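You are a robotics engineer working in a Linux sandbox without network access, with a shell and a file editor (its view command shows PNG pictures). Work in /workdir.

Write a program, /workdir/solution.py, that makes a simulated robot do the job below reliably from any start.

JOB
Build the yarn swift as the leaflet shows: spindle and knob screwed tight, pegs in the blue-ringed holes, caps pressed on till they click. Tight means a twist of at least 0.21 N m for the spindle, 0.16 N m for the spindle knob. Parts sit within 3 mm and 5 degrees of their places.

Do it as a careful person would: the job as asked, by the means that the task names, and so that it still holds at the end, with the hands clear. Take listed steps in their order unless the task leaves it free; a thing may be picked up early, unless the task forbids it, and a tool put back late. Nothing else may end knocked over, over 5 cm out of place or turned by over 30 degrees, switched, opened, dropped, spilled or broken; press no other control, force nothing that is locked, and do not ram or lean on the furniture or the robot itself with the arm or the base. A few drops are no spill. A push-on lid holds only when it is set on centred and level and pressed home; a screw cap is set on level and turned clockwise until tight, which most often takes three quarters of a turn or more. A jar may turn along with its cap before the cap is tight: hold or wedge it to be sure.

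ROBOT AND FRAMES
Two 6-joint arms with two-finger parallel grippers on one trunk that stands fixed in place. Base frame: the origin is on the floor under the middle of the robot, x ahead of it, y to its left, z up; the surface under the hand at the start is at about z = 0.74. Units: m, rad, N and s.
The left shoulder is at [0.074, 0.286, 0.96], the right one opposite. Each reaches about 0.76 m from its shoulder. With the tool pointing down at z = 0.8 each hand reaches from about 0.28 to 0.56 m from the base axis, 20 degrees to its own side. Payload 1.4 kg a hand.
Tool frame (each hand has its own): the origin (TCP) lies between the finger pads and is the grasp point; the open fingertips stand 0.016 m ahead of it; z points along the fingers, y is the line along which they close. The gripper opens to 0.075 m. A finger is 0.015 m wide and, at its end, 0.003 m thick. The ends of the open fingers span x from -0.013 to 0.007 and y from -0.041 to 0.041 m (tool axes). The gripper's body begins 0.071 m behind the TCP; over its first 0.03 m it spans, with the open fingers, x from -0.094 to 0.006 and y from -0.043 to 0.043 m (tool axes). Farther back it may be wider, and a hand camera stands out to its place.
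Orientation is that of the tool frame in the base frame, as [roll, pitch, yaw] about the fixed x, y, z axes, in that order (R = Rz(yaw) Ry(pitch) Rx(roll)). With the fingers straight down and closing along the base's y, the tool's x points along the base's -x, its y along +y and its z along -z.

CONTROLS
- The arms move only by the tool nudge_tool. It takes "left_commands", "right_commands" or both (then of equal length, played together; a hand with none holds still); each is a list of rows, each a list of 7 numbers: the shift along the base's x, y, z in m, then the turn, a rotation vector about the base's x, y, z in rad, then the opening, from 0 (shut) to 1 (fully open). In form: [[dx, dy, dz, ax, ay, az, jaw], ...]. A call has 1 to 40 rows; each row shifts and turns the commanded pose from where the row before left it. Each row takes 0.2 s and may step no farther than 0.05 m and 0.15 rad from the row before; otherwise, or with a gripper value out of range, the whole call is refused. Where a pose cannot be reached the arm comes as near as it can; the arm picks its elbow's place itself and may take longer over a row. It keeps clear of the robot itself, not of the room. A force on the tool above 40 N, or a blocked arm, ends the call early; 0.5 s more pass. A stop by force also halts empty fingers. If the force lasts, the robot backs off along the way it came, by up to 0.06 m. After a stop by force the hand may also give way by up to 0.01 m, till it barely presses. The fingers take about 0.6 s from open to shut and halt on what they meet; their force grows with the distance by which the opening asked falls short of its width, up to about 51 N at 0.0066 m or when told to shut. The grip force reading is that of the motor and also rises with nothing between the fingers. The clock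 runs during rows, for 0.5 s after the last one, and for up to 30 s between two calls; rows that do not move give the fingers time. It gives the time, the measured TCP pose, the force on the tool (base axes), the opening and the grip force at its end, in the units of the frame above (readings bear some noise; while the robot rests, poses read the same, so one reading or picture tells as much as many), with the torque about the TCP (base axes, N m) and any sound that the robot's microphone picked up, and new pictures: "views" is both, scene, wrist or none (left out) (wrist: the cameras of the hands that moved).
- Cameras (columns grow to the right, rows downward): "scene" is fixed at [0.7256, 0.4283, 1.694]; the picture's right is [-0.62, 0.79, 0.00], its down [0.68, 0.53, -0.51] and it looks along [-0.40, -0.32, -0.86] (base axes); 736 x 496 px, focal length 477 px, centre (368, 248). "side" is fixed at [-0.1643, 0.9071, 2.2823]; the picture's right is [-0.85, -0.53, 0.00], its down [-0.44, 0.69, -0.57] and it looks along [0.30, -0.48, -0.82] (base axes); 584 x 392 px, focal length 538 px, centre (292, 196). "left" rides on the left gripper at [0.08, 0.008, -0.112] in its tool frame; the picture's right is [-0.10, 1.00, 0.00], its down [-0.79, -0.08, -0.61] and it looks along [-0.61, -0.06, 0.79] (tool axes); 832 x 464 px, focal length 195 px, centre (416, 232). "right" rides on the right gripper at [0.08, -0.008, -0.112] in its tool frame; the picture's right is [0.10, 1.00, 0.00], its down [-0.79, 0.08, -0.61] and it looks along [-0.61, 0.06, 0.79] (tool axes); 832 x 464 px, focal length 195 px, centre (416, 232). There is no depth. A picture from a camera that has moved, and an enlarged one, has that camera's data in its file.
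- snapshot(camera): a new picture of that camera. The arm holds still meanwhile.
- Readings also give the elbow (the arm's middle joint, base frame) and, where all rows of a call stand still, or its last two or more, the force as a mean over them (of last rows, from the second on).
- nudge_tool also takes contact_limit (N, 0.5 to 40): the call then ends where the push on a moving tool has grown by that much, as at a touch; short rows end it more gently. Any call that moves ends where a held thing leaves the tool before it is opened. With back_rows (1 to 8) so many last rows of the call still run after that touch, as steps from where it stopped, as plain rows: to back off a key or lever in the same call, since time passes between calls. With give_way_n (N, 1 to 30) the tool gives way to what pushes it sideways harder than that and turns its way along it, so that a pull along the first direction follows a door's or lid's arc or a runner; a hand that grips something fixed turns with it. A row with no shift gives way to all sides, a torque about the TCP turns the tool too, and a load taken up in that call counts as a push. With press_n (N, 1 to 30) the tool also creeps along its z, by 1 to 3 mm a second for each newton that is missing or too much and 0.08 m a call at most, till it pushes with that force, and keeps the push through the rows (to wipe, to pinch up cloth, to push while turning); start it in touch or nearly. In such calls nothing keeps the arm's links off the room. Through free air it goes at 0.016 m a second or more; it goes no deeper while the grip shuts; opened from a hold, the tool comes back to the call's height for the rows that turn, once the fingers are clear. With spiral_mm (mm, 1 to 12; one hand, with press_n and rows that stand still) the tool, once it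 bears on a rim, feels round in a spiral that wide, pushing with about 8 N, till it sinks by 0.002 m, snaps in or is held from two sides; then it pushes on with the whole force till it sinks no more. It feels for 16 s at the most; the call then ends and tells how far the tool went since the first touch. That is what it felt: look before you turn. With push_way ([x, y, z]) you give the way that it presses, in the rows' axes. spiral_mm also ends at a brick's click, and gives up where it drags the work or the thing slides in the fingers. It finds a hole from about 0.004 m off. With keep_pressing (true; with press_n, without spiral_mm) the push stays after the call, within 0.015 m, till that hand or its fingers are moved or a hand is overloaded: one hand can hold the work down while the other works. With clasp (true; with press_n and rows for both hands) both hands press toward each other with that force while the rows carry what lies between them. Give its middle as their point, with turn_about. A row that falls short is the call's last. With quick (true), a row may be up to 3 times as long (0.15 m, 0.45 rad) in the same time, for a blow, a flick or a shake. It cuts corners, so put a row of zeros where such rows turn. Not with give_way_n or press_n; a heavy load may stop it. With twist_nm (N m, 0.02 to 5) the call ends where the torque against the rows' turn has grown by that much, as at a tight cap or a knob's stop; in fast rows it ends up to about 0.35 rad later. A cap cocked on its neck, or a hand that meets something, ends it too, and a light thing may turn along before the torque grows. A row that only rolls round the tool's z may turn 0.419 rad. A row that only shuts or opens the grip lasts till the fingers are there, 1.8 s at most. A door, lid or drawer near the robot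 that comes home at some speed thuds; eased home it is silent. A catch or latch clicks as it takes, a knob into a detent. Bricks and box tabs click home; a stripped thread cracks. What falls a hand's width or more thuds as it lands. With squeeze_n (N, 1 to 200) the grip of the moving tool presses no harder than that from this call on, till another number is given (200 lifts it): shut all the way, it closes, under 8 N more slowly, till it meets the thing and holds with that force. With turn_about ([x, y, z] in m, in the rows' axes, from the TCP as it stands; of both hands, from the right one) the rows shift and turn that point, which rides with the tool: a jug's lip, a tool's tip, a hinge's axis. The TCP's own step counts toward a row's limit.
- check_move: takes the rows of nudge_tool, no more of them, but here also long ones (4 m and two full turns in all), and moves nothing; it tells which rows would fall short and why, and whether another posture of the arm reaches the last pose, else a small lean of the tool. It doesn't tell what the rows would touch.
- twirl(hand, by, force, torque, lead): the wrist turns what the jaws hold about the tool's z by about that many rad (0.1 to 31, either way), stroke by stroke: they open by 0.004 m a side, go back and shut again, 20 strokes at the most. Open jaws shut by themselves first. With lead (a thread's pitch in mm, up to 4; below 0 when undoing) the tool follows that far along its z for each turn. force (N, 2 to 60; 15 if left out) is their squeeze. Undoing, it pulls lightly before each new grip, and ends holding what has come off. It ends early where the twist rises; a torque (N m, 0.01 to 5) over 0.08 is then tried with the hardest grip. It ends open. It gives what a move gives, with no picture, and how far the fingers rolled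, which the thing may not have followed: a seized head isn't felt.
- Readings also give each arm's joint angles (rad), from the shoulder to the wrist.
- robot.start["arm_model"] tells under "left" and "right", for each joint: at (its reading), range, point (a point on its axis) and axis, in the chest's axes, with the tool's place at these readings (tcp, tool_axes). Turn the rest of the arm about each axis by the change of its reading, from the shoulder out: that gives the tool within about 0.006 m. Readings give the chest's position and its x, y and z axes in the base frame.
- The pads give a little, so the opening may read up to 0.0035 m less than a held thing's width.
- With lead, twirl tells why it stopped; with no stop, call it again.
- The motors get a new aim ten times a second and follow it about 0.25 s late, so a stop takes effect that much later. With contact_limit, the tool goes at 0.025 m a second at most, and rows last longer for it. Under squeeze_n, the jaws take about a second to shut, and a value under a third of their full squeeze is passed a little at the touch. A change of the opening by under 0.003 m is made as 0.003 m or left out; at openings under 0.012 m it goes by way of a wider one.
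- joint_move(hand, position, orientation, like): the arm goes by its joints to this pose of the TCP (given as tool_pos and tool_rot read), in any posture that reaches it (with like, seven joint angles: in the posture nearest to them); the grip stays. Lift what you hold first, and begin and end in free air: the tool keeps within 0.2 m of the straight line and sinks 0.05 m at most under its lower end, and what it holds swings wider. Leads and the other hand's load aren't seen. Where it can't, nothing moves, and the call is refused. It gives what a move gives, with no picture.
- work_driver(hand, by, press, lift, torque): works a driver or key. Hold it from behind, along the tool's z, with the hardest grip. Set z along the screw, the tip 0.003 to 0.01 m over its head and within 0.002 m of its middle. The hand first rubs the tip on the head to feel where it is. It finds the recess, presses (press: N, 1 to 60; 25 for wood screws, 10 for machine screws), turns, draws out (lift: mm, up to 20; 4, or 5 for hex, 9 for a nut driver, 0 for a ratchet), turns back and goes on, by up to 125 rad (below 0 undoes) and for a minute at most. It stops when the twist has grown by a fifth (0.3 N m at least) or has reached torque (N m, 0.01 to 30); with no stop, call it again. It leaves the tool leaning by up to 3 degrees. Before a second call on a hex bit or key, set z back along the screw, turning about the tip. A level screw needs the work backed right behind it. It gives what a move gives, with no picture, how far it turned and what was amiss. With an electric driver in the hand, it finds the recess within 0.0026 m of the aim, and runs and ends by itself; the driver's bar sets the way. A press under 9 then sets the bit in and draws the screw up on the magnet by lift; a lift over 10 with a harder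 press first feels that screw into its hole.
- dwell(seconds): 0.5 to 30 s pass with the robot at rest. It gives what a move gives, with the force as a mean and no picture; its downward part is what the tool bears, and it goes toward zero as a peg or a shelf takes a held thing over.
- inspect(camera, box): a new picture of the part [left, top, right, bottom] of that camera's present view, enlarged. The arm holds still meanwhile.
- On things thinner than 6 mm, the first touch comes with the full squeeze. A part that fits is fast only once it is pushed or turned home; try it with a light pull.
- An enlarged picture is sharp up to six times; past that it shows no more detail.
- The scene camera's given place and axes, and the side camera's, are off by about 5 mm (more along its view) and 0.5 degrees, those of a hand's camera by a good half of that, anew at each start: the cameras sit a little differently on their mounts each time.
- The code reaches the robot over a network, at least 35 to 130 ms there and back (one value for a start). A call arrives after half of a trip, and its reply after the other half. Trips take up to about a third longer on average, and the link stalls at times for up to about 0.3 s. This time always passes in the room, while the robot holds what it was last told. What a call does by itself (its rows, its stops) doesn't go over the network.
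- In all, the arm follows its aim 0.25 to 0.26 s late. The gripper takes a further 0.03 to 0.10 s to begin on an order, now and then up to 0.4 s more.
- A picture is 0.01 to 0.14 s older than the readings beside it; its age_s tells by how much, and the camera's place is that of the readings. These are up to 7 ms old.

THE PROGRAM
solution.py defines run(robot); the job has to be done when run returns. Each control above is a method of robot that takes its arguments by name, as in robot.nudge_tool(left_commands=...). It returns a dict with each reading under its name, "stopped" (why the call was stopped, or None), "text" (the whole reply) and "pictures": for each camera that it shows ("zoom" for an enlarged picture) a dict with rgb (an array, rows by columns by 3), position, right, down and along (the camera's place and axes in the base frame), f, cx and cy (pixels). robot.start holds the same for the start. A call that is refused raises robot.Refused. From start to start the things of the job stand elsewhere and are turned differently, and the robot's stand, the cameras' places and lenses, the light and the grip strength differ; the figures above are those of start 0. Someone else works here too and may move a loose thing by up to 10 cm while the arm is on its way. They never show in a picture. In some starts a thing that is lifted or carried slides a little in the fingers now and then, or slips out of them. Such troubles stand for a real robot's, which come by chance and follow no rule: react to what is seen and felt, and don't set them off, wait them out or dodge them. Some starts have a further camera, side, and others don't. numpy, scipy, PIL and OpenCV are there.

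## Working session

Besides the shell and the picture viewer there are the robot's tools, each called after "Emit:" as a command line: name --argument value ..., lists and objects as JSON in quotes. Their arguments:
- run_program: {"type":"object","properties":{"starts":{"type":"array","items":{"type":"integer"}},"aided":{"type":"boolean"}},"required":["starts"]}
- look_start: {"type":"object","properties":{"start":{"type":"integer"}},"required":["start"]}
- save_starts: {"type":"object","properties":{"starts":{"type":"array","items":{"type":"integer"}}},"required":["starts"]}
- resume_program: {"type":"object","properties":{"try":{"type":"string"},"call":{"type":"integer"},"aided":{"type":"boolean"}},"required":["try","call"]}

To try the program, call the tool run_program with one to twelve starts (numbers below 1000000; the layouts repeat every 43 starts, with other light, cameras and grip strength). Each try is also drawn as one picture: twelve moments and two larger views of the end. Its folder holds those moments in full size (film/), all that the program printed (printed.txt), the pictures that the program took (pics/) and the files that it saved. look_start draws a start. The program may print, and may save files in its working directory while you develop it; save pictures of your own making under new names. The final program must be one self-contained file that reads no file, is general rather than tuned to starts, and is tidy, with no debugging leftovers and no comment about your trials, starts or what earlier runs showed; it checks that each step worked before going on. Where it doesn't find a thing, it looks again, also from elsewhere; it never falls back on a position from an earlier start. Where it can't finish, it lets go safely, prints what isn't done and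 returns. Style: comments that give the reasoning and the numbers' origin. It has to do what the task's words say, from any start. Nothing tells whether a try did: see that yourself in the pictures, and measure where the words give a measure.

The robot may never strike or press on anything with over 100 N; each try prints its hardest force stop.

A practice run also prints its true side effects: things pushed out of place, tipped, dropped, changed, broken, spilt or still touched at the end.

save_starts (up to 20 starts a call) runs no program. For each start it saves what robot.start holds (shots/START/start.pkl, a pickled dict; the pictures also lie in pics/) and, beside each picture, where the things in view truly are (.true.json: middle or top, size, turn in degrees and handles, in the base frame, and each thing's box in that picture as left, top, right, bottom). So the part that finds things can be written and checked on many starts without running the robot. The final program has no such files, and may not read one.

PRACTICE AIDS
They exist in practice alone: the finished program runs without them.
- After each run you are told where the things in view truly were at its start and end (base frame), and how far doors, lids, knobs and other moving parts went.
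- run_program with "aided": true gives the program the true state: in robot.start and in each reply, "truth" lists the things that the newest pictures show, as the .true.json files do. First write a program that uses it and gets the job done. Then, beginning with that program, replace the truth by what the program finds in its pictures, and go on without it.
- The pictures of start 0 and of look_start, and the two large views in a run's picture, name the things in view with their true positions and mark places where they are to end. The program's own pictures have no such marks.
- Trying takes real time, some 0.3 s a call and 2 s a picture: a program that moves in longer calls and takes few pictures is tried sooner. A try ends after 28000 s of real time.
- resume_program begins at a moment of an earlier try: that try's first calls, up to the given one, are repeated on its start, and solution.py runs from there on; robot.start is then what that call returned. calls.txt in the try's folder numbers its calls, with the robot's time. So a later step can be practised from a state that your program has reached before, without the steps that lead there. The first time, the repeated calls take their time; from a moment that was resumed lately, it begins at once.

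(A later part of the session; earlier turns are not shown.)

Emit:
run_program --starts '[0,2,3,7,12,13,17,19]'

```text
start 0: the program ran to its end; ended at 159 s after 49 calls; force stops 0; side effects: none; picture: runs/032_start0/film.png
truly, at the start (base frame, m): pale swift foot middle [0.365, -0.01, 0.759], turned -90.0 degrees; dark swift foot middle [0.37, 0.325, 0.768], turned 0.0 degrees; nylon bush middle [0.212, -0.336, 0.754], turned 84.0 degrees; pale swift arm middle [0.37, 0.397, 0.766], turned 0.0 degrees; dark swift arm middle [0.37, 0.253, 0.766], turned 0.0 degrees; skein peg middle [0.44, -0.27, 0.808], turned -90.0 degrees; skein peg middle [0.44, -0.32, 0.808], turned -90.0 degrees; skein peg middle [0.44, -0.37, 0.808], turned -90.0 degrees; skein peg middle [0.44, -0.42, 0.808], turned -90.0 degrees; spindle middle [0.298, -0.422, 0.759], turned -65.0 degrees; spindle knob middle [0.208, -0.41, 0.759], turned -136.0 degrees; peg cap middle [0.37, -0.275, 0.758], turned -90.0 degrees; peg cap middle [0.397, -0.34, 0.758], turned 114.0 degrees; peg cap middle [0.505, -0.353, 0.75], turned -41.0 degrees; peg cap middle [0.338, -0.326, 0.758], turned -131.0 degrees; peg rack middle [0.33, -0.345, 0.752], turned -90.0 degrees
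truly, at the end (base frame, m): pale swift foot middle [0.365, -0.01, 0.759], turned -90.0 degrees; dark swift foot middle [0.37, 0.325, 0.768], turned 0.0 degrees; nylon bush middle [0.212, -0.336, 0.754], turned 84.0 degrees; pale swift arm middle [0.37, 0.397, 0.766], turned 0.0 degrees; dark swift arm middle [0.37, 0.253, 0.766], turned 0.0 degrees; skein peg middle [0.44, -0.27, 0.808], turned -90.0 degrees; skein peg middle [0.44, -0.32, 0.808], turned -90.0 degrees; skein peg middle [0.44, -0.37, 0.808], turned -90.0 degrees; skein peg middle [0.44, -0.42, 0.808], turned -90.0 degrees; spindle middle [0.298, -0.422, 0.759], turned -65.0 degrees; spindle knob middle [0.208, -0.41, 0.759], turned -136.0 degrees; peg cap middle [0.37, -0.275, 0.758], turned -90.0 degrees; peg cap middle [0.397, -0.34, 0.758], turned 114.0 degrees; peg cap middle [0.505, -0.353, 0.75], turned -41.0 degrees; peg cap middle [0.338, -0.326, 0.758], turned -131.0 degrees; peg rack middle [0.33, -0.345, 0.752], turned -90.0 degrees
leaflet 0.94 rack 0.84 pale foot 0.94 pale arm 0.76 dark foot 0.93 dark arm 0.75 rest 0.81
cap 0.85 cap 0.88 cap 0.80 cap 0.78 spindle 0.92 knob 0.98
cap 0.85 cap 0.88 cap 0.80 cap 0.78 bush 0.40 spindle 0.93 knob 0.98
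cap 0.84 cap 0.83 cap 0.82 cap 0.78 bush 0.28 spindle 0.93 knob 0.94
cap 0.84 cap 0.85 cap 0.84 cap 0.79 bush 0.22 spindle 0.91 knob 0.95
CRASH Trouble("the bush wasn't found") find_all:1275 < survey:1282 < go:2231 < guarded:2226
== crash call 49 t 159 cpu 88

start 2: the program ran to its end; ended at 1950 s after 1332 calls; force stops 0; side effects: none; picture: runs/032_start2/film.png
truly, at the start (base frame, m): pale swift foot middle [0.415, -0.01, 0.759], turned -90.0 degrees; dark swift foot middle [0.42, 0.325, 0.768], turned 0.0 degrees; nylon bush middle [0.264, -0.246, 0.754], turned 63.0 degrees; pale swift arm middle [0.42, 0.397, 0.766], turned 0.0 degrees; dark swift arm middle [0.42, 0.253, 0.766], turned 0.0 degrees; skein peg middle [0.49, -0.27, 0.808], turned -90.0 degrees; skein peg middle [0.49, -0.32, 0.808], turned -90.0 degrees; skein peg middle [0.49, -0.37, 0.808], turned -90.0 degrees; skein peg middle [0.49, -0.42, 0.808], turned -90.0 degrees; spindle middle [0.338, -0.506, 0.752], turned -116.0 degrees; spindle knob middle [0.261, -0.361, 0.759], turned -123.0 degrees; peg cap middle [0.42, -0.275, 0.758], turned -90.0 degrees; peg cap middle [0.45, -0.348, 0.758], turned 11.0 degrees; peg cap middle [0.536, -0.469, 0.75], turned 101.0 degrees; peg cap middle [0.355, -0.315, 0.758], turned -90.0 degrees; bar rest middle [0.42, 0.325, 0.748], turned -90.0 degrees
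truly, at the end (base frame, m): pale swift foot middle [0.399, -0.025, 0.759], turned -96.0 degrees; dark swift foot middle [0.399, -0.025, 0.752], turned -5.0 degrees; pale swift arm middle [0.399, -0.024, 0.804], turned -56.0 degrees; dark swift arm middle [0.399, -0.024, 0.804], turned -146.0 degrees; skein peg middle [0.313, 0.1, 0.858], turned -39.0 degrees; skein peg middle [0.484, -0.148, 0.858], turned -24.0 degrees; skein peg middle [0.275, -0.109, 0.858], turned -107.0 degrees; skein peg middle [0.523, 0.06, 0.858], turned -22.0 degrees; spindle middle [0.399, -0.025, 0.795], turned 122.0 degrees; spindle knob middle [0.399, -0.025, 0.826], turned -34.0 degrees; peg cap middle [0.275, -0.109, 0.919], turned -47.0 degrees; peg cap middle [0.523, 0.06, 0.919], turned 71.0 degrees; peg cap middle [0.484, -0.148, 0.919], turned 154.0 degrees; peg cap middle [0.313, 0.1, 0.919], turned -64.0 degrees; peg rack middle [0.379, -0.344, 0.752], turned -90.0 degrees; bar rest middle [0.42, 0.325, 0.748], turned -90.0 degrees
 <s 0.91 [209] CROSS 4.8
== step15_3 call 1187 t 1711 cpu 413
[210] pale arm 0.40/213 dark arm 0.48/228 peg 0.42/33 peg 0.60/37 peg 0.18/22 peg 0.35/59 [211] dark arm 0.62/227 peg 0.61/38 peg 0.52/35 <s 0.90 [212] CROSS 4.7
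== step15_4 call 1199 t 1731 cpu 422
[213] pale arm 0.39/216 dark arm 0.48/230 peg 0.46/34 peg 0.53/38 peg 0.18/22 peg 0.28/46 [214] dark arm 0.53/230 peg 0.53/38 peg 0.54/36 <s 0.90 [215] CROSS 4.6
== step15_5 call 1211 t 1751 cpu 430
[216] pale arm 0.37/213 dark arm 0.43/227 peg 0.45/33 peg 0.58/36 peg 0.21/22 peg 0.36/62 dark arm 0.59/230 peg 0.64/38 peg 0.56/36 <s 0.90 [217] CROSS 4.5
== step15_6 call 1223 t 1771 cpu 439
[218] pale arm 0.38/215 dark arm 0.43/229 peg 0.47/35 peg 0.45/37 peg 0.15/21 peg 0.34/63 [219] dark arm 0.60/231 peg 0.62/38 peg 0.52/35 <s 0.90 [220] CROSS 4.6
== step15_7 call 1235 t 1789 cpu 446
[221] pale arm 0.39/214 dark arm 0.48/228 peg 0.43/33 peg 0.60/39 peg 0.15/21 peg 0.34/56 [222] dark arm 0.62/230 peg 0.60/39 peg 0.52/36 <s 0.90 [223] CROSS 4.4
== step15_8 call 1247 t 1809 cpu 454
[224] pale arm 0.45/215 dark arm 0.56/230 peg 0.45/33 peg 0.65/38 peg 0.13/21 peg 0.32/59 [225] dark arm 0.60/231 peg 0.57/37 peg 0.52/34 <s 0.91 [226] CROSS 4.2
== step15_9 call 1259 t 1828 cpu 463
[227] pale arm 0.43/216 dark arm 0.52/229 peg 0.49/34 peg 0.58/36 peg 0.18/21 peg 0.33/58 [228] dark arm 0.63/229 peg 0.65/38 peg 0.48/36 <s 0.90 [229] CROSS 4.1
== step15_10 call 1271 t 1847 cpu 471
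[230] pale arm 0.44/217 dark arm 0.53/227 peg 0.65/33 peg 0.53/36 peg 0.22/22 peg 0.32/56 [231] dark arm 0.62/232 peg 0.58/37 peg 0.53/36 <s 0.90 [232] CROSS 4.1
== step15_11 call 1283 t 1866 cpu 478
[233] pale arm 0.44/217 dark arm 0.51/237 peg 0.46/34 peg 0.62/38 peg 0.34/22 peg 0.33/59 [234] dark arm 0.67/237 peg 0.58/38 peg 0.53/36 peg 0.68/26 <s 0.91 [235] CROSS 4.2
== step15_12 call 1295 t 1886 cpu 487
[236] pale arm 0.42/215 dark arm 0.52/232 peg 0.65/34 peg 0.62/38 peg 0.31/22 peg 0.32/52 [237] dark arm 0.64/238 peg 0.60/39 peg 0.52/36 peg 0.65/26 <s 0.90 [238] CROSS 4.0
== step15_13 call 1307 t 1905 cpu 495
[239] pale arm 0.42/215 dark arm 0.53/231 peg 0.62/33 peg 0.51/39 peg 0.18/22 peg 0.32/59 [240] dark arm 0.64/230 peg 0.65/37 peg 0.55/36 <s 0.89 [241] CROSS 4.1
== step15_14 call 1319 t 1924 cpu 503
[242] pale arm 0.55/213 dark arm 0.37/222 peg 0.26/128  <s 0.85 [243] CROSS 3.7
== step15_15 call 1332 t 1950 cpu 512
CRASH Trouble('fifteen tries failed') build:2117 < go:2232 < guarded:2226
== crash call 1332 t 1950 cpu 512

start 3: the program ran to its end; ended at 1566 s after 1027 calls; force stops 2, the hardest at 40 N; side effects: sw cap2 is still touched; picture: runs/032_start3/film.png
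truly, at the start (base frame, m): pale swift foot middle [0.365, 0.09, 0.759], turned -90.0 degrees; dark swift foot middle [0.37, 0.425, 0.768], turned 0.0 degrees; nylon bush middle [0.235, -0.19, 0.754], turned -90.0 degrees; pale swift arm middle [0.37, 0.497, 0.766], turned 0.0 degrees; dark swift arm middle [0.37, 0.353, 0.766], turned 0.0 degrees; skein peg middle [0.44, -0.17, 0.808], turned -90.0 degrees; skein peg middle [0.44, -0.22, 0.808], turned -90.0 degrees; skein peg middle [0.44, -0.27, 0.808], turned -90.0 degrees; skein peg middle [0.44, -0.32, 0.808], turned -90.0 degrees; spindle middle [0.344, -0.366, 0.752], turned -19.0 degrees; spindle knob middle [0.307, -0.293, 0.759], turned 97.0 degrees; peg cap middle [0.37, -0.175, 0.758], turned -90.0 degrees; peg cap middle [0.37, -0.24, 0.758], turned -90.0 degrees; peg cap middle [0.511, -0.347, 0.75], turned 23.0 degrees; peg cap middle [0.244, -0.244, 0.758], turned -107.0 degrees; peg rack middle [0.33, -0.245, 0.752], turned -90.0 degrees
truly, at the end (base frame, m): pale swift foot middle [0.36, 0.043, 0.759], turned 4.0 degrees; dark swift foot middle [0.36, 0.043, 0.752], turned -85.0 degrees; nylon bush middle [0.359, 0.043, 0.788], turned -119.0 degrees; pale swift arm middle [0.36, 0.043, 0.804], turned -113.0 degrees; dark swift arm middle [0.36, 0.043, 0.804], turned -23.0 degrees; skein peg middle [0.222, 0.103, 0.858], turned -160.0 degrees; skein peg middle [0.514, -0.498, 0.799], turned -5.0 degrees; skein peg middle [0.498, -0.017, 0.858], turned 56.0 degrees; skein peg middle [0.301, -0.094, 0.858], turned -95.0 degrees; spindle middle [0.36, 0.043, 0.795], turned -9.0 degrees; spindle knob middle [0.36, 0.043, 0.826], turned -167.0 degrees; peg cap middle [0.36, -0.186, 0.758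], turned -95.0 degrees; peg cap middle [0.356, -0.25, 0.758], turned -99.0 degrees; peg cap middle [0.521, -0.438, 0.803], turned 8.0 degrees; peg cap middle [0.229, -0.243, 0.758], turned -113.0 degrees; peg rack middle [0.307, -0.254, 0.752], turned -98.0 degrees
arting the step anew: the right arm met something: stopped in row 6 (right hand): the force on the tool passed its limit at 40 N (the readings are from after the stop); the commanded pose is now the measured one
== step11_8 call 945 t 1411 cpu 280
AMISS (-5.6 -1.7 -7.4 | -0.3 1.3 -0.1)
[137] cap 0.13/145 [138] cap 0.58/158 in hand (0.8 12.1 -16.8 | 87.1 6.9 5.3) set down (-0.2 0.5 3.6 | 0.4 0.5 -0.1)
   ! nudge_tool 954 None right hand out of reach, approached as far as the arm can: row 1 (row 1: the arm can't take that pose from this posture; short by 0.0 m and 0.052 rad)
seek cap
cap 0.70
== step11_9 call 960 t 1434 cpu 289
plan cap 7.6 stops 0 [('r', 14, 45, 2.4), ('r', 14, 46, 2.2)]
examine cap 0.41 (9.6 -4.0 5.7 | 30.0 -0.4 -174.9) tilt 19
[139] LOST cap
== step11_10 call 963 t 1445 cpu 290
seek cap
cap 0.58
cap 0.64
== step11_11 call 981 t 1492 cpu 306
plan cap 6.4 stops 0 [('r', 12, 43, 2.1), ('r', 12, 62, 1.3)]
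examine cap 0.53 (-5.7 1.1 7.5 | 82.8 -32.3 112.2) tilt 89
[140] plan cap 5.5 stops 0 [('r', 12, 29, 1.2), ('r', 12, 62, 1.3)]
examine cap 0.68 (0.8 2.1 0.7 | -1.8 -2.8 0.0) tilt 86
[141] examine cap 0.64 (-0.2 0.3 -0.9 | 105.6 -63.9 6.3) tilt 88
[142] at grip (-0.6 0.8 -1.2 | 0.1 0.1 -0.1) width 28.5
[143] cap 0.84/171 in hand (0.4 -0.5 1.6 | -1.9 -0.1 -0.2) plan cap 1.2 stops 0 [('r', 0, 60, 1.2)]
== hover997 call 997 t 1530 cpu 310
[144] cap 0.67/18 pale arm 0.43/75 [145] cap 0.75/69 pale arm 0.52/103 <s 0.39 [146] in hand (-0.2 7.1 -9.8 | 42.5 3.4 2.6) miss (-0.4 -0.6 -6.5 | -39.2 30.4 -0.3)
== step11_12 call 1000 t 1530 cpu 314
[147] cap 0.59/73 [148] cap 0.62/74 in hand (-0.5 2.3 -0.8 | -2.3 -0.2 -0.1) plan cap 10.8 stops 20 [('r', 0, 9, 4.9), ('r', 12, 30, 1.4), ('r', 12, 66, 1.5)]
AMISS (5.3 -0.0 7.6 | -0.4 -1.2 -0.1)
[149] cap 0.14/184 [150] cap 0.74/202 in hand (0.7 -8.3 4.1 | -24.9 -1.8 -1.9) set down (-0.2 0.5 -2.2 | 0.0 -0.2 0.2)
AMISS (-6.6 0.2 -6.2 | 0.4 1.3 -0.2)
plan cap 5.2 stops 20 [('r', 14, 20, 1.0), ('r', 14, 51, 1.2)]
examine cap 0.59 (-0.9 -1.7 3.4 | -22.1 3.0 2.0) tilt 87
[151] examine cap 0.61 (0.2 -0.4 -0.1 | -3.3 0.4 0.4) tilt 91
[152] plan cap 5.9 stops 20 [('r', 12, 31, 1.5), ('r', 12, 66, 1.5)]
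examine cap 0.67 (-0.5 0.0 0.1 | 2.6 -0.3 -0.5) tilt 88
[153] examine cap 0.68 (-0.0 -0.3 -0.0 | -2.3 0.3 0.4) tilt 90
[154] at grip (0.6 0.6 -1.0 | -0.0 -0.2 -0.0) width 28.5
CRASH SystemError('call budget') g:2209 < picture:1036 < zoom:1055 < look:1116 < look_in_hand:1610 < fetch:1700
== crash call 1028 t 1566 cpu 322

start 7: the program ran to its end; ended at 1622 s after 1015 calls; force stops 0; side effects: sw cap3 is still touched; picture: runs/032_start7/film.png
truly, at the start (base frame, m): pale swift foot middle [0.485, 0.032, 0.759], turned 178.0 degrees; dark swift foot middle [0.47, 0.375, 0.768], turned 0.0 degrees; nylon bush middle [0.291, -0.243, 0.754], turned 155.0 degrees; pale swift arm middle [0.47, 0.447, 0.766], turned 0.0 degrees; dark swift arm middle [0.47, 0.303, 0.766], turned 0.0 degrees; skein peg middle [0.54, -0.22, 0.808], turned -90.0 degrees; skein peg middle [0.54, -0.27, 0.808], turned -90.0 degrees; skein peg middle [0.54, -0.32, 0.808], turned -90.0 degrees; skein peg middle [0.54, -0.37, 0.808], turned -90.0 degrees; spindle middle [0.42, -0.313, 0.76], turned -5.0 degrees; spindle knob middle [0.349, -0.416, 0.758], turned 4.0 degrees; peg cap middle [0.47, -0.225, 0.758], turned -90.0 degrees; peg cap middle [0.49, -0.29, 0.758], turned 176.0 degrees; peg cap middle [0.582, -0.355, 0.754], turned 8.0 degrees; peg cap middle [0.405, -0.265, 0.758], turned -90.0 degrees; bar rest middle [0.47, 0.375, 0.748], turned -90.0 degrees
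truly, at the end (base frame, m): pale swift foot middle [0.383, -0.008, 0.759], turned 179.0 degrees; dark swift foot middle [0.383, -0.009, 0.752], turned -91.0 degrees; nylon bush middle [0.383, -0.009, 0.788], turned 161.0 degrees; pale swift arm middle [0.383, -0.009, 0.804], turned 45.0 degrees; dark swift arm middle [0.383, -0.009, 0.804], turned -45.0 degrees; skein peg middle [0.49, 0.096, 0.858], turned -60.0 degrees; skein peg middle [0.277, 0.098, 0.858], turned -30.0 degrees; skein peg middle [0.488, -0.116, 0.858], turned -46.0 degrees; skein peg middle [0.276, -0.113, 0.858], turned -37.0 degrees; spindle middle [0.383, -0.008, 0.795], turned -61.0 degrees; spindle knob middle [0.383, -0.008, 0.826], turned -174.0 degrees; peg cap middle [0.468, -0.225, 0.758], turned -90.0 degrees; peg cap middle [0.488, -0.29, 0.758], turned 176.0 degrees; peg cap middle [0.582, -0.355, 0.754], turned 8.0 degrees; peg cap middle [0.49, 0.095, 0.931], turned -146.0 degrees; bar rest middle [0.47, 0.375, 0.748], turned -90.0 degrees
57] LOST cap
== step11_6 call 940 t 1519 cpu 313
seek cap
cap 0.88
== step11_7 call 944 t 1522 cpu 316
plan cap 7.4 stops 0 [('r', 15, 45, 3.3), ('r', 15, 45, 1.2)]
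examine cap 0.81 (1.7 1.0 -0.5 | -0.1 -0.1 0.0) tilt 0
[158] examine cap 0.88 (1.0 -0.0 0.4 | -0.0 -0.0 0.0) tilt 0
[159] at grip (-0.2 -0.3 -0.2 | 0.1 -0.0 0.1) width 28.9
[160] cap 0.89/171 in hand (0.5 -0.2 0.0 | 1.9 0.2 0.1) plan cap 1.1 stops 0 [('r', 0, 47, 1.1)]
== hover956 call 956 t 1547 cpu 319
cap 1.00/3 <l 0.86 (-1.4 -3.7 1.4)> [161] in hand (0.5 0.8 -2.7 | -1.0 -0.0 -0.0) miss (-3.3 -2.7 9.5 | 0.4 0.4 0.0)
cap 1.00/10 <l 0.87 (-1.1 -2.7 1.0)> [162] in hand (0.5 -0.2 -0.3 | 0.9 0.1 -0.2) miss (2.3 -0.4 0.9 | -0.9 -0.3 0.0)
cap 0.75/16 <l 0.83 (-0.9 -2.8 1.0)> [163] in hand (0.3 0.3 0.2 | -1.1 -0.0 0.0) miss (-0.7 1.3 1.0 | 0.9 0.3 -0.0)
9:(-0.8 -1.0 4.1) 6:(-1.0 -0.9 1.7) 3:(-0.3 -0.7 2.3) 2:(-2.4 -2.2 -2.2) cap 0.95/82 <l 0.72 (-0.8 -2.8 0.9)> [164] in hand (0.4 -0.1 -0.1 | 0.5 0.1 0.1) LEFT [-0.9  -0.38 -0.08]
press 8 (1.6 0.9 -1.9 | 0.1 -0.1 -0.2) press 12 (-0.9 -1.0 -4.1 | -0.2 0.1 0.0)    ! nudge_tool 980 stopped in row 6 (right hand): the arm was blocked; the commanded pose is now the measured one stopped in row 6 (right hand): the arm was blocked; the commanded pose is now the measured one
Starting the step anew: the right arm met something: stopped in row 6 (right hand): the arm was blocked; the commanded pose is now the measured one
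== step11_8 call 980 t 1572 cpu 327
AMISS (-6.1 -5.7 -11.1 | -2.1 2.0 -0.3)
[165] cap 0.86/120 in hand (0.4 -0.5 1.9 | 1.7 0.1 0.2) set down (-1.8 -1.1 -0.5 | 0.1 0.5 -0.3)
plan cap 7.2 stops 0 [('r', 14, 45, 2.3), ('r', 14, 47, 1.9)]
examine cap 0.96 (-0.3 -1.2 -0.7 | 0.0 0.0 0.1) tilt 0
[166] examine cap 0.92 (0.7 -1.1 -0.3 | -0.0 -0.0 31.1) tilt 0
[167] at grip (0.3 0.8 -0.2 | 0.1 0.2 -0.0) width 28.5
[168] cap 0.78/58 in hand (0.7 0.2 -0.4 | 1.4 0.1 0.1) plan cap 1.8 stops 0 [('r', 0, 48, 1.8)]
== hover1001 call 1001 t 1610 cpu 333
cap 1.00/19 peg 0.59/27 <l 0.89 (0.2 -1.3 0.9)> [169] in hand (0.5 0.4 -2.9 | -1.0 -0.1 -0.4) miss (1.1 -8.0 6.0 | 1.9 -1.2 -0.0)
cap 0.90/21 <l 0.84 (0.3 -0.9 0.6)> [170] in hand (0.4 -0.1 0.4 | 0.1 -0.0 -0.3) miss (2.6 -1.7 3.3 | 0.1 -0.3 -0.0)
cap 0.97/33 <l 0.82 (0.2 -1.4 0.7)> [171] in hand (0.4 0.1 -0.1 | -0.5 -0.1 -0.2) miss (-0.2 -2.7 -2.2 | 0.2 0.4 0.0)
CRASH SystemError('call budget') g:2209 < picture:1036 < zoom:1055 < look:1116 < look_in_hand:1610 < look_at_joint:1759
== crash call 1016 t 1621 cpu 339

start 12: the program ran to its end; ended at 1575 s after 987 calls; force stops 0; side effects: sw cap3 is still touched; picture: runs/032_start12/film.png
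truly, at the start (base frame, m): pale swift foot middle [0.415, -0.01, 0.759], turned -90.0 degrees; dark swift foot middle [0.42, 0.325, 0.768], turned 0.0 degrees; nylon bush middle [0.265, -0.321, 0.754], turned 55.0 degrees; pale swift arm middle [0.475, 0.465, 0.75], turned 168.0 degrees; dark swift arm middle [0.42, 0.253, 0.766], turned 0.0 degrees; skein peg middle [0.49, -0.27, 0.808], turned -90.0 degrees; skein peg middle [0.49, -0.32, 0.808], turned -90.0 degrees; skein peg middle [0.49, -0.37, 0.808], turned -90.0 degrees; skein peg middle [0.49, -0.42, 0.808], turned -90.0 degrees; spindle middle [0.363, -0.422, 0.76], turned 45.0 degrees; spindle knob middle [0.349, -0.492, 0.751], turned -69.0 degrees; peg cap middle [0.42, -0.275, 0.758], turned -90.0 degrees; peg cap middle [0.27, -0.236, 0.755], turned 90.0 degrees; peg cap middle [0.42, -0.405, 0.758], turned -90.0 degrees; peg cap middle [0.391, -0.349, 0.758], turned 64.0 degrees; peg rack middle [0.38, -0.345, 0.752], turned -90.0 degrees
truly, at the end (base frame, m): pale swift foot middle [0.389, -0.039, 0.759], turned -2.0 degrees; dark swift foot middle [0.39, -0.039, 0.752], turned -92.0 degrees; nylon bush middle [0.389, -0.039, 0.788], turned 70.0 degrees; pale swift arm middle [0.389, -0.039, 0.804], turned 31.0 degrees; dark swift arm middle [0.389, -0.039, 0.804], turned -59.0 degrees; skein peg middle [0.52, -0.409, 0.751], turned -96.0 degrees; skein peg middle [0.261, -0.116, 0.858], turned -74.0 degrees; skein peg middle [0.313, 0.09, 0.858], turned -44.0 degrees; skein peg middle [0.466, -0.168, 0.858], turned 106.0 degrees; spindle middle [0.389, -0.039, 0.795], turned 85.0 degrees; spindle knob middle [0.389, -0.039, 0.826], turned 4.0 degrees; peg cap middle [0.58, -0.417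, 0.755], turned -94.0 degrees; peg cap middle [0.241, -0.229, 0.754], turned 14.0 degrees; peg cap middle [0.306, -0.434, 0.758], turned -108.0 degrees; peg cap middle [0.46, -0.357, 0.977], turned -150.0 degrees; peg rack middle [0.286, -0.365, 0.752], turned -108.0 degrees
0.2) tilt 89
[131] examine cap 0.59 (-0.8 -0.2 0.2 | -0.9 0.7 0.1) tilt 90
[132] at grip (2.2 -0.6 3.7 | -0.1 -0.5 0.1) width 28.9
[133] cap 0.88/164 in hand (0.3 0.3 2.2 | -2.3 -0.2 0.4) plan cap 1.2 stops 0 [('r', 0, 59, 1.2)]
AMISS (-3.4 0.7 -5.1 | -0.3 0.9 0.1)
== hover907 call 907 t 1406 cpu 287
cap 0.78/164 <s 0.77 (-1.3 -0.4 0.6)> [134] in hand (0.4 0.4 -1.6 | -1.6 -0.1 0.3) miss (-0.7 -0.4 3.9 | -1.2 2.5 0.0)
cap 0.81/165 <s 0.86 (-0.5 -0.4 0.4)> [135] in hand (0.3 0.0 0.1 | 0.3 -0.0 0.4) miss (-1.6 -0.9 -0.2 | -0.2 -0.9 -0.0)
9:(0.2 -0.4 7.4) 6:(0.0 -0.2 5.6) 3:(0.0 -0.1 2.4) 2:(0.0 -0.1 -0.8) cap 0.92/162 <s 0.85 (-0.2 -1.0 0.3)> [136] in hand (-0.4 0.1 0.6 | -1.6 -0.2 0.1) LEFT [ 0.03 -1.16 -0.76]
press 8 (-1.4 0.6 -1.3 | 0.1 0.1 0.1)    ! nudge_tool 925 stopped in row 7 (right hand): the arm was blocked; the commanded pose is now the measured one stopped in row 7 (right hand): the arm was blocked; the commanded pose is now the measured one
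Starting the step anew: the right arm met something: stopped in row 7 (right hand): the arm was blocked; the commanded pose is now the measured one
== step11_7 call 925 t 1424 cpu 293
AMISS (-7.2 -6.2 -14.5 | -2.0 2.7 0.2)
AMISS (37.1 -4.4 52.3 | -1.6 -10.6 1.5)
[137] cap 0.00/11 [138] cap 0.08/12 in hand (0.2 2.8 0.3 | 2.4 0.2 0.2) AMISS (-5.6 -0.1 -4.6 | 0.5 1.9 -0.5)
set down (-5.0 1.5 0.6 | 0.5 1.9 -0.2)
AMISS (-23.6 4.7 -35.7 | 1.6 6.4 0.0)
AMISS (-12.5 2.9 -5.9 | -1.4 1.5 -0.8)
seek cap
cap 0.80
== step11_8 call 938 t 1445 cpu 302
plan cap 5.3 stops 0 [('r', 16, 17, 1.2), ('r', 16, 33, 1.1)]
examine cap 0.07 (8.3 -9.1 -0.3 | 7.1 -16.7 154.2) tilt 0
[139] LOST cap
== step11_9 call 941 t 1454 cpu 303
seek cap
cap 0.92
== step11_10 call 945 t 1457 cpu 308
plan cap 6.4 stops 0 [('r', 16, 30, 2.3), ('r', 16, 33, 1.1)]
examine cap 0.95 (2.6 -1.0 0.8 | -0.0 -0.0 -0.1) tilt 0
[140] examine cap 0.78 (0.2 -0.2 0.1 | 0.0 0.0 -0.1) tilt 0
[141] at grip (-0.6 0.0 0.2 | 0.2 0.2 0.0) width 28.9
[142] cap 0.67/177 [143] cap 0.68/177 in hand (0.1 0.3 -1.1 | -0.6 -0.1 -0.2) plan cap 1.2 stops 0 [('r', 0, 32, 1.2)]
== hover957 call 957 t 1478 cpu 311
[144] cap 0.88/152 pale arm 0.15/149 peg 0.25/110 [145] cap 0.89/152 pale arm 0.58/131 peg 0.13/107 <s 0.77 (-1.3 -0.9 0.8)> [146] in hand (0.2 -0.6 0.3 | 2.6 0.1 -0.0) LOST peg
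== step11_11 call 960 t 1478 cpu 317
seek peg

peg 0.71
CRASH SystemError('call budget') g:2209 < picture:1034 < tour:1227 < other_views:1238 < seek:1585 < build:2125
== crash call 988 t 1574 cpu 341

start 13: the program ran to its end; ended at 1662 s after 981 calls; force stops 0; side effects: none; picture: runs/032_start13/film.png
truly, at the start (base frame, m): pale swift foot middle [0.365, 0.04, 0.759], turned -90.0 degrees; dark swift foot middle [0.37, 0.375, 0.768], turned 0.0 degrees; nylon bush middle [0.212, -0.197, 0.754], turned -154.0 degrees; pale swift arm middle [0.437, 0.507, 0.75], turned 179.0 degrees; dark swift arm middle [0.37, 0.303, 0.766], turned 0.0 degrees; skein peg middle [0.44, -0.22, 0.808], turned -90.0 degrees; skein peg middle [0.44, -0.27, 0.808], turned -90.0 degrees; skein peg middle [0.44, -0.32, 0.808], turned -90.0 degrees; skein peg middle [0.44, -0.37, 0.808], turned -90.0 degrees; spindle middle [0.28, -0.421, 0.752], turned -172.0 degrees; spindle knob middle [0.207, -0.309, 0.759], turned 135.0 degrees; peg cap middle [0.37, -0.225, 0.758], turned -90.0 degrees; peg cap middle [0.399, -0.28, 0.758], turned -110.0 degrees; peg cap middle [0.355, -0.386, 0.758], turned 171.0 degrees; peg cap middle [0.305, -0.265, 0.758], turned -90.0 degrees; peg rack middle [0.33, -0.295, 0.752], turned -90.0 degrees
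truly, at the end (base frame, m): pale swift foot middle [0.355, 0.036, 0.759], turned -91.0 degrees; dark swift foot middle [0.355, 0.036, 0.752], turned 0.0 degrees; pale swift arm middle [0.355, 0.035, 0.804], turned 134.0 degrees; dark swift arm middle [0.355, 0.035, 0.804], turned 44.0 degrees; skein peg middle [0.463, 0.14, 0.858], turned -31.0 degrees; skein peg middle [0.286, -0.058, 0.748], turned -51.0 degrees; skein peg middle [0.25, 0.143, 0.858], turned -11.0 degrees; skein peg middle [0.459, -0.072, 0.858], turned -46.0 degrees; spindle middle [0.355, 0.036, 0.795], turned 119.0 degrees; spindle knob middle [0.355, 0.036, 0.826], turned -140.0 degrees; peg cap middle [0.369, -0.225, 0.758], turned -90.0 degrees; peg cap middle [0.398, -0.28, 0.758], turned -110.0 degrees; peg cap middle [0.354, -0.386, 0.758], turned 171.0 degrees; peg cap middle [0.304, -0.265, 0.758], turned -90.0 degrees; bar rest middle [0.37, 0.375, 0.748], turned -90.0 degrees; peg rack middle [0.329, -0.295, 0.752], turned -90.0 degrees
 (0.8 -0.0 -0.1 | -0.0 0.1 -0.1) miss (-0.5 0.5 1.3 | 0.3 -0.0 -0.0)
15:(-0.4 -1.2 15.3) 12:(-1.0 -0.1 12.4) 9:(0.1 -0.7 9.6) 1:(-0.5 -0.4 -2.2) 0:(-0.1 -0.2 -1.2) [153] peg 0.68/102 peg 0.76/120 <s 0.89 (-0.7 -0.9 0.0)> [154] in hand (0.4 -12.1 18.1 | -7.7 -0.5 -0.3) LEFT [  6.39   1.49 -21.47]
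[155] peg 0.69/122 peg 0.83/121 <s 0.91 (-1.5 -2.1 -0.1)> [156] in hand (1.3 -12.3 15.2 | -2.0 0.2 0.3) miss (5.3 10.4 -38.2 | 8.6 -5.1 -0.0)
[157] peg 0.56/162 peg 0.77/158 <s 0.89 (-0.6 -1.1 1.4)> [158] in hand (1.0 20.4 -16.0 | -7.8 0.1 0.1) miss (3.2 3.1 25.7 | 6.6 -3.5 -0.0)
[159] peg 0.62/178 [160] peg 0.63/171 <s 0.89 (-1.4 -2.5 1.3)> [161] in hand (1.4 -2.2 -3.2 | 5.4 1.0 0.8) miss (-0.7 -0.9 2.2 | -4.3 2.6 0.0)
[162] peg 0.65/168 [163] peg 0.70/164 <s 0.89 (-1.3 -1.3 1.5)> [164] in hand (1.4 2.5 -2.0 | 0.4 0.9 0.8) miss (-0.5 1.6 2.7 | -0.5 0.3 0.0)
15:(0.2 -0.1 14.0) 12:(0.0 -0.5 11.7) 9:(0.3 0.1 8.3) 1:(-1.6 -1.3 -1.1) 0:(-1.2 -0.8 -2.1) [165] peg 0.64/163 [166] peg 0.65/154 <s 0.90 (0.0 0.1 -0.4)> [167] in hand (0.9 -2.7 0.4 | 3.5 0.5 0.4) LEFT [-3.4  -1.47 -0.54]
[168] dark arm 0.48/234 peg 0.22/190 [169] dark arm 0.48/226 peg 0.22/186 <s 0.72 [170] LOST peg
== step10_1 call 907 t 1355 cpu 350
seek peg
peg 0.88
== step10_2 call 911 t 1360 cpu 358
Starting the step anew: no grip brings the peg to its place
== step10_3 call 911 t 1360 cpu 369
Starting the step anew: no grip brings the peg to its place
== step10_4 call 913 t 1383 cpu 379
seek peg
peg 0.70
peg 0.79
== step10_5 call 930 t 1439 cpu 407
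Starting the step anew: no grip brings the peg to its place
== step10_6 call 930 t 1439 cpu 421
Starting the step anew: no grip brings the peg to its place
== step10_7 call 930 t 1439 cpu 434
seek peg
peg 0.72
peg 0.83
== step10_8 call 947 t 1515 cpu 458
Starting the step anew: no grip brings the peg to its place
== step10_9 call 947 t 1515 cpu 467
Starting the step anew: no grip brings the peg to its place
== step10_10 call 947 t 1515 cpu 476
seek peg
peg 0.71
peg 0.86
== step10_11 call 964 t 1588 cpu 501
Starting the step anew: no grip brings the peg to its place
== step10_12 call 964 t 1588 cpu 512
Starting the step anew: no grip brings the peg to its place
== step10_13 call 964 t 1588 cpu 523
seek peg
peg 0.67
peg 0.79
== step10_14 call 981 t 1662 cpu 550
Starting the step anew: no grip brings the peg to its place
== step10_15 call 981 t 1662 cpu 562
CRASH Trouble('fifteen tries failed') build:2117 < go:2232 < guarded:2226
== crash call 981 t 1662 cpu 562

start 17: the program ran to its end; ended at 1664 s after 977 calls; force stops 0; side effects: none; picture: runs/032_start17/film.png
truly, at the start (base frame, m): pale swift foot middle [0.415, -0.01, 0.759], turned -90.0 degrees; dark swift foot middle [0.42, 0.325, 0.768], turned 0.0 degrees; nylon bush middle [0.258, -0.238, 0.752], turned -39.0 degrees; pale swift arm middle [0.482, 0.467, 0.75], turned 157.0 degrees; dark swift arm middle [0.42, 0.253, 0.766], turned 0.0 degrees; skein peg middle [0.49, -0.27, 0.808], turned -90.0 degrees; skein peg middle [0.49, -0.32, 0.808], turned -90.0 degrees; skein peg middle [0.49, -0.37, 0.808], turned -90.0 degrees; skein peg middle [0.49, -0.42, 0.808], turned -90.0 degrees; spindle middle [0.26, -0.467, 0.755], turned 79.0 degrees; spindle knob middle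 [0.367, -0.407, 0.759], turned -22.0 degrees; peg cap middle [0.42, -0.275, 0.758], turned -90.0 degrees; peg cap middle [0.398, -0.322, 0.758], turned -162.0 degrees; peg cap middle [0.405, -0.48, 0.75], turned 96.0 degrees; peg cap middle [0.346, -0.339, 0.758], turned -122.0 degrees; bar rest middle [0.42, 0.325, 0.748], turned -90.0 degrees
truly, at the end (base frame, m): pale swift foot middle [0.389, -0.009, 0.759], turned -2.0 degrees; dark swift foot middle [0.389, -0.009, 0.752], turned -91.0 degrees; nylon bush middle [0.389, -0.009, 0.788], turned -100.0 degrees; pale swift arm middle [0.389, -0.009, 0.804], turned -141.0 degrees; dark swift arm middle [0.389, -0.009, 0.804], turned -52.0 degrees; skein peg middle [0.297, 0.109, 0.858], turned -35.0 degrees; skein peg middle [0.272, -0.103, 0.858], turned -37.0 degrees; skein peg middle [0.423, -0.51, 0.751], turned -159.0 degrees; skein peg middle [0.481, -0.127, 0.858], turned -99.0 degrees; spindle middle [0.389, -0.009, 0.795], turned -126.0 degrees; spindle knob middle [0.389, -0.009, 0.826], turned 44.0 degrees; peg cap middle [0.419, -0.275, 0.758], turned -90.0 degrees; peg cap middle [0.397, -0.322, 0.758], turned -162.0 degrees; peg cap middle [0.449, -0.565, 0.755], turned 24.0 degrees; peg cap middle [0.345, -0.339, 0.758], turned -122.0 degrees; peg rack middle [0.379, -0.345, 0.752], turned -90.0 degrees
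94 peg 0.65/37 <l 0.64 (-0.5 -1.2 0.2)> [156] in hand (-0.1 0.1 -1.5 | 0.0 0.0 0.1) LEFT [-4.03 -0.63  5.2 ]
cap 0.81/84 peg 0.64/14 <s 0.76 (-0.5 -0.9 0.2)> [157] in hand (-0.0 -0.1 0.1 | 0.9 0.1 0.2) miss (-0.3 -0.4 0.2 | -1.5 0.7 0.0)
9:(-1.6 -0.6 6.0) 6:(0.7 -0.0 5.9) 3:(0.2 -0.2 3.9) 2:(-1.9 -1.5 -1.1) cap 0.88/86 <l 0.68 (-0.7 -2.7 1.1)> [158] in hand (-0.5 0.7 -1.9 | -2.3 -0.2 -0.0) LEFT [-1.48 -2.11  6.05]
[159] cap 0.79/71 peg 0.50/14 cap 0.94/71 <s 0.88 (-1.1 -1.6 0.2)> [160] in hand (0.1 -0.7 0.3 | 3.1 0.3 0.2) miss (-0.4 -2.3 1.0 | -1.3 0.5 0.0)
cap 0.85/39 <s 0.87 (-2.1 -3.8 0.9)> [161] in hand (0.3 0.3 -2.8 | 0.9 0.1 0.1) miss (-1.9 -1.9 0.3 | -0.8 0.4 0.0)
[162] cap 0.29/17 [163] cap 0.38/13 <s 0.86 (-1.6 -3.5 1.2)> [164] in hand (-0.1 0.3 -2.1 | 0.2 -0.0 0.1) miss (-0.7 -1.4 2.2 | -0.2 -0.1 -0.0)
9:(-1.0 -0.8 8.5) 6:(-1.2 -0.8 6.1) 3:(-0.9 -0.7 -1.4) 2:(-2.4 -2.3 -2.1) cap 0.81/80 <l 0.83 (-0.6 -2.0 0.6)> [165] in hand (-0.3 -0.0 -0.1 | 0.1 -0.0 -0.1) LEFT [-0.88 -0.15  0.58]
press 8 (2.8 0.3 0.9 | 0.2 -0.8 -0.3) press 12 (1.4 0.0 -0.8 | 0.0 -0.4 -0.1)    ! nudge_tool 852 stopped in row 4 (right hand): the arm was blocked; the commanded pose is now the measured one heard: snap|stopped in row 4 (right hand): the arm was blocked; the commanded pose is now the measured one
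Starting the step anew: the right arm met something: stopped in row 4 (right hand): the arm was blocked; the commanded pose is now the measured one
== step11_2 call 852 t 1279 cpu 292
AMISS (-5.5 -6.6 -12.9 | -2.2 2.0 -0.1)
AMISS (63.8 -0.8 71.2 | -1.3 -16.0 3.0)
[166] cap 0.14/22 [167] cap 0.14/22 in hand (-0.4 -0.4 0.3 | 3.9 0.3 0.5)    ! nudge_tool 857 stopped in row 6 (right hand): the arm was blocked; the commanded pose is now the measured one stopped in row 6 (right hand): the arm was blocked; the commanded pose is now the measured one
Starting the step anew: the right arm met something: stopped in row 6 (right hand): the arm was blocked; the commanded pose is now the measured one
== step11_3 call 857 t 1293 cpu 297
AMISS (4.8 -0.9 10.4 | -0.7 -0.4 -0.1)
[168] cap 0.00/89 [169] cap 0.12/34 in hand (-0.4 7.7 -0.8 | -2.4 -0.2 -0.3) set down (-0.3 1.9 1.2 | 0.2 0.2 0.2)
seek cap
cap 0.52
cap 0.29

cap 0.34
Starting the step anew: the cap wasn't found
== step11_4 call 927 t 1501 cpu 354
seek cap
cap 0.52
cap 0.31
cap 0.34
cap 0.29
CRASH SystemError('call budget') g:2209 < picture:1034 < tour:1227 < other_views:1238 < seek:1585 < build:2125
== crash call 978 t 1664 cpu 403

start 19: the program ran to its end; ended at 2067 s after 1091 calls; force stops 0; side effects: none; picture: runs/032_start19/film.png
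truly, at the start (base frame, m): pale swift foot middle [0.515, -0.06, 0.759], turned -90.0 degrees; dark swift foot middle [0.52, 0.275, 0.768], turned 0.0 degrees; nylon bush middle [0.353, -0.393, 0.754], turned 15.0 degrees; pale swift arm middle [0.52, 0.347, 0.766], turned 0.0 degrees; dark swift arm middle [0.52, 0.203, 0.766], turned 0.0 degrees; skein peg middle [0.59, -0.32, 0.808], turned -90.0 degrees; skein peg middle [0.59, -0.37, 0.808], turned -90.0 degrees; skein peg middle [0.59, -0.42, 0.808], turned -90.0 degrees; skein peg middle [0.59, -0.47, 0.808], turned -90.0 degrees; spindle middle [0.352, -0.509, 0.752], turned -85.0 degrees; spindle knob middle [0.418, -0.535, 0.751], turned 90.0 degrees; peg cap middle [0.52, -0.325, 0.758], turned -90.0 degrees; peg cap middle [0.525, -0.381, 0.758], turned 80.0 degrees; peg cap middle [0.661, -0.477, 0.75], turned -123.0 degrees; peg cap middle [0.448, -0.39, 0.758], turned -145.0 degrees; peg rack middle [0.48, -0.395, 0.752], turned -90.0 degrees
truly, at the end (base frame, m): pale swift foot middle [0.426, -0.101, 0.759], turned -55.0 degrees; dark swift foot middle [0.426, -0.101, 0.752], turned 36.0 degrees; nylon bush middle [0.426, -0.101, 0.788], turned 52.0 degrees; pale swift arm middle [0.426, -0.1, 0.804], turned -5.0 degrees; dark swift arm middle [0.426, -0.1, 0.804], turned -94.0 degrees; skein peg middle [0.438, 0.049, 0.858], turned -168.0 degrees; skein peg middle [0.277, -0.086, 0.859], turned -110.0 degrees; skein peg middle [0.415, -0.25, 0.858], turned -79.0 degrees; skein peg middle [0.575, -0.114, 0.858], turned 13.0 degrees; spindle middle [0.426, -0.101, 0.795], turned -34.0 degrees; spindle knob middle [0.426, -0.101, 0.826], turned 140.0 degrees; peg cap middle [0.518, -0.325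, 0.758], turned -90.0 degrees; peg cap middle [0.523, -0.381, 0.758], turned 80.0 degrees; peg cap middle [0.661, -0.477, 0.75], turned -123.0 degrees; peg cap middle [0.575, -0.114, 0.919], turned -33.0 degrees; bar rest middle [0.52, 0.275, 0.748], turned -90.0 degrees
ress 8 (2.0 0.2 0.1 | 0.2 -0.6 0.0) press 12 (-0.5 -1.0 -2.4 | -0.1 0.4 -0.2)    ! nudge_tool 776 stopped in row 4 (right hand): the arm was blocked; the commanded pose is now the measured one stopped in row 4 (right hand): the arm was blocked; the commanded pose is now the measured one
Starting the step anew: the right arm met something: stopped in row 4 (right hand): the arm was blocked; the commanded pose is now the measured one
== step11_1 call 776 t 1204 cpu 257
AMISS (-8.4 -2.2 -8.5 | -0.7 2.4 0.1)
[123] cap 0.81/179 in hand (-0.6 0.1 0.2 | -0.1 -0.0 -0.0) set down (-2.5 1.6 -0.7 | 0.5 0.8 -0.1)
plan cap 6.2 stops 0 [('r', 14, 45, 2.3), ('r', 14, 45, 0.9)]
examine cap 0.96 (2.1 -1.2 -0.1 | -0.0 0.0 -0.0) tilt 0
[124] examine cap 0.96 (0.6 -0.4 -0.1 | 0.0 -0.0 -0.0) tilt 0
[125] at grip (0.6 -0.2 1.1 | -0.2 -0.3 -0.0) width 28.8
[126] cap 0.77/52 in hand (-0.5 -0.2 1.0 | -0.1 -0.0 -0.1) plan cap 0.9 stops 0 [('r', 0, 45, 0.9)]
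== hover798 call 798 t 1236 cpu 262
cap 0.95/182 <l 0.72 (-2.0 -0.2 0.8)> [127] in hand (-0.8 0.3 -1.5 | 0.4 0.0 0.2) miss (-1.6 -1.9 7.5 | 0.1 0.5 -0.0)
cap 0.90/195 <l 0.74 (-0.9 0.0 0.4)> [128] in hand (-0.8 -0.0 -0.2 | -0.7 -0.1 -0.2) miss (-0.8 -2.2 -0.9 | -0.4 -0.3 0.0)
cap 0.90/195 <l 0.75 (-0.5 0.2 0.3)> [129] in hand (-0.7 -0.2 -0.2 | 0.6 0.0 -0.1) miss (-2.2 -0.8 -3.1 | -0.0 0.7 -0.0)
cap 0.92/196 <l 0.67 (-0.6 -0.3 0.5)> [130] in hand (-0.8 0.1 0.1 | -0.3 0.0 0.1) miss (1.3 -0.7 -0.4 | 0.0 -0.1 0.0)
9:(-2.4 -1.2 4.6) 6:(-2.6 -0.8 3.1) 3:(-0.9 -0.1 1.6) 2:(-2.5 -0.2 -0.6) cap 0.92/195 <l 0.62 (-1.1 -0.0 0.4)> [131] in hand (-0.7 -0.3 -0.5 | 0.3 0.0 -0.1) LEFT [-0.14  0.16 -0.87]
press 8 (5.1 2.2 4.3 | 0.7 -1.3 -0.1) press 12 (5.6 2.4 1.3 | 0.5 -1.1 -0.0)    ! nudge_tool 825 None heard: snap
press 15 (2.2 1.9 0.3 | 0.6 -0.6 0.1) [132] pale arm 0.16/62 peg 0.25/60 cap 0.23/224 [133] peg 0.26/70 cap 0.09/228 <l 0.39 [134] LOST cap
== step12_0 call 831 t 1269 cpu 277
seek cap




Starting the step anew: the cap wasn't found
== step11_2 call 892 t 1468 cpu 323
seek cap
cap 0.29



Starting the step anew: the cap wasn't found
== step11_3 call 951 t 1651 cpu 365
seek cap
cap 0.48



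Starting the step anew: the cap wasn't found
== step11_4 call 1010 t 1830 cpu 405
seek cap
cap 0.41



Starting the step anew: the cap wasn't found
== step11_5 call 1069 t 2006 cpu 446
seek cap
cap 0.43

CRASH SystemError('call budget') g:2209 < picture:1034 < tour:1227 < other_views:1238 < seek:1585 < build:2125
== crash call 1092 t 2067 cpu 459
```

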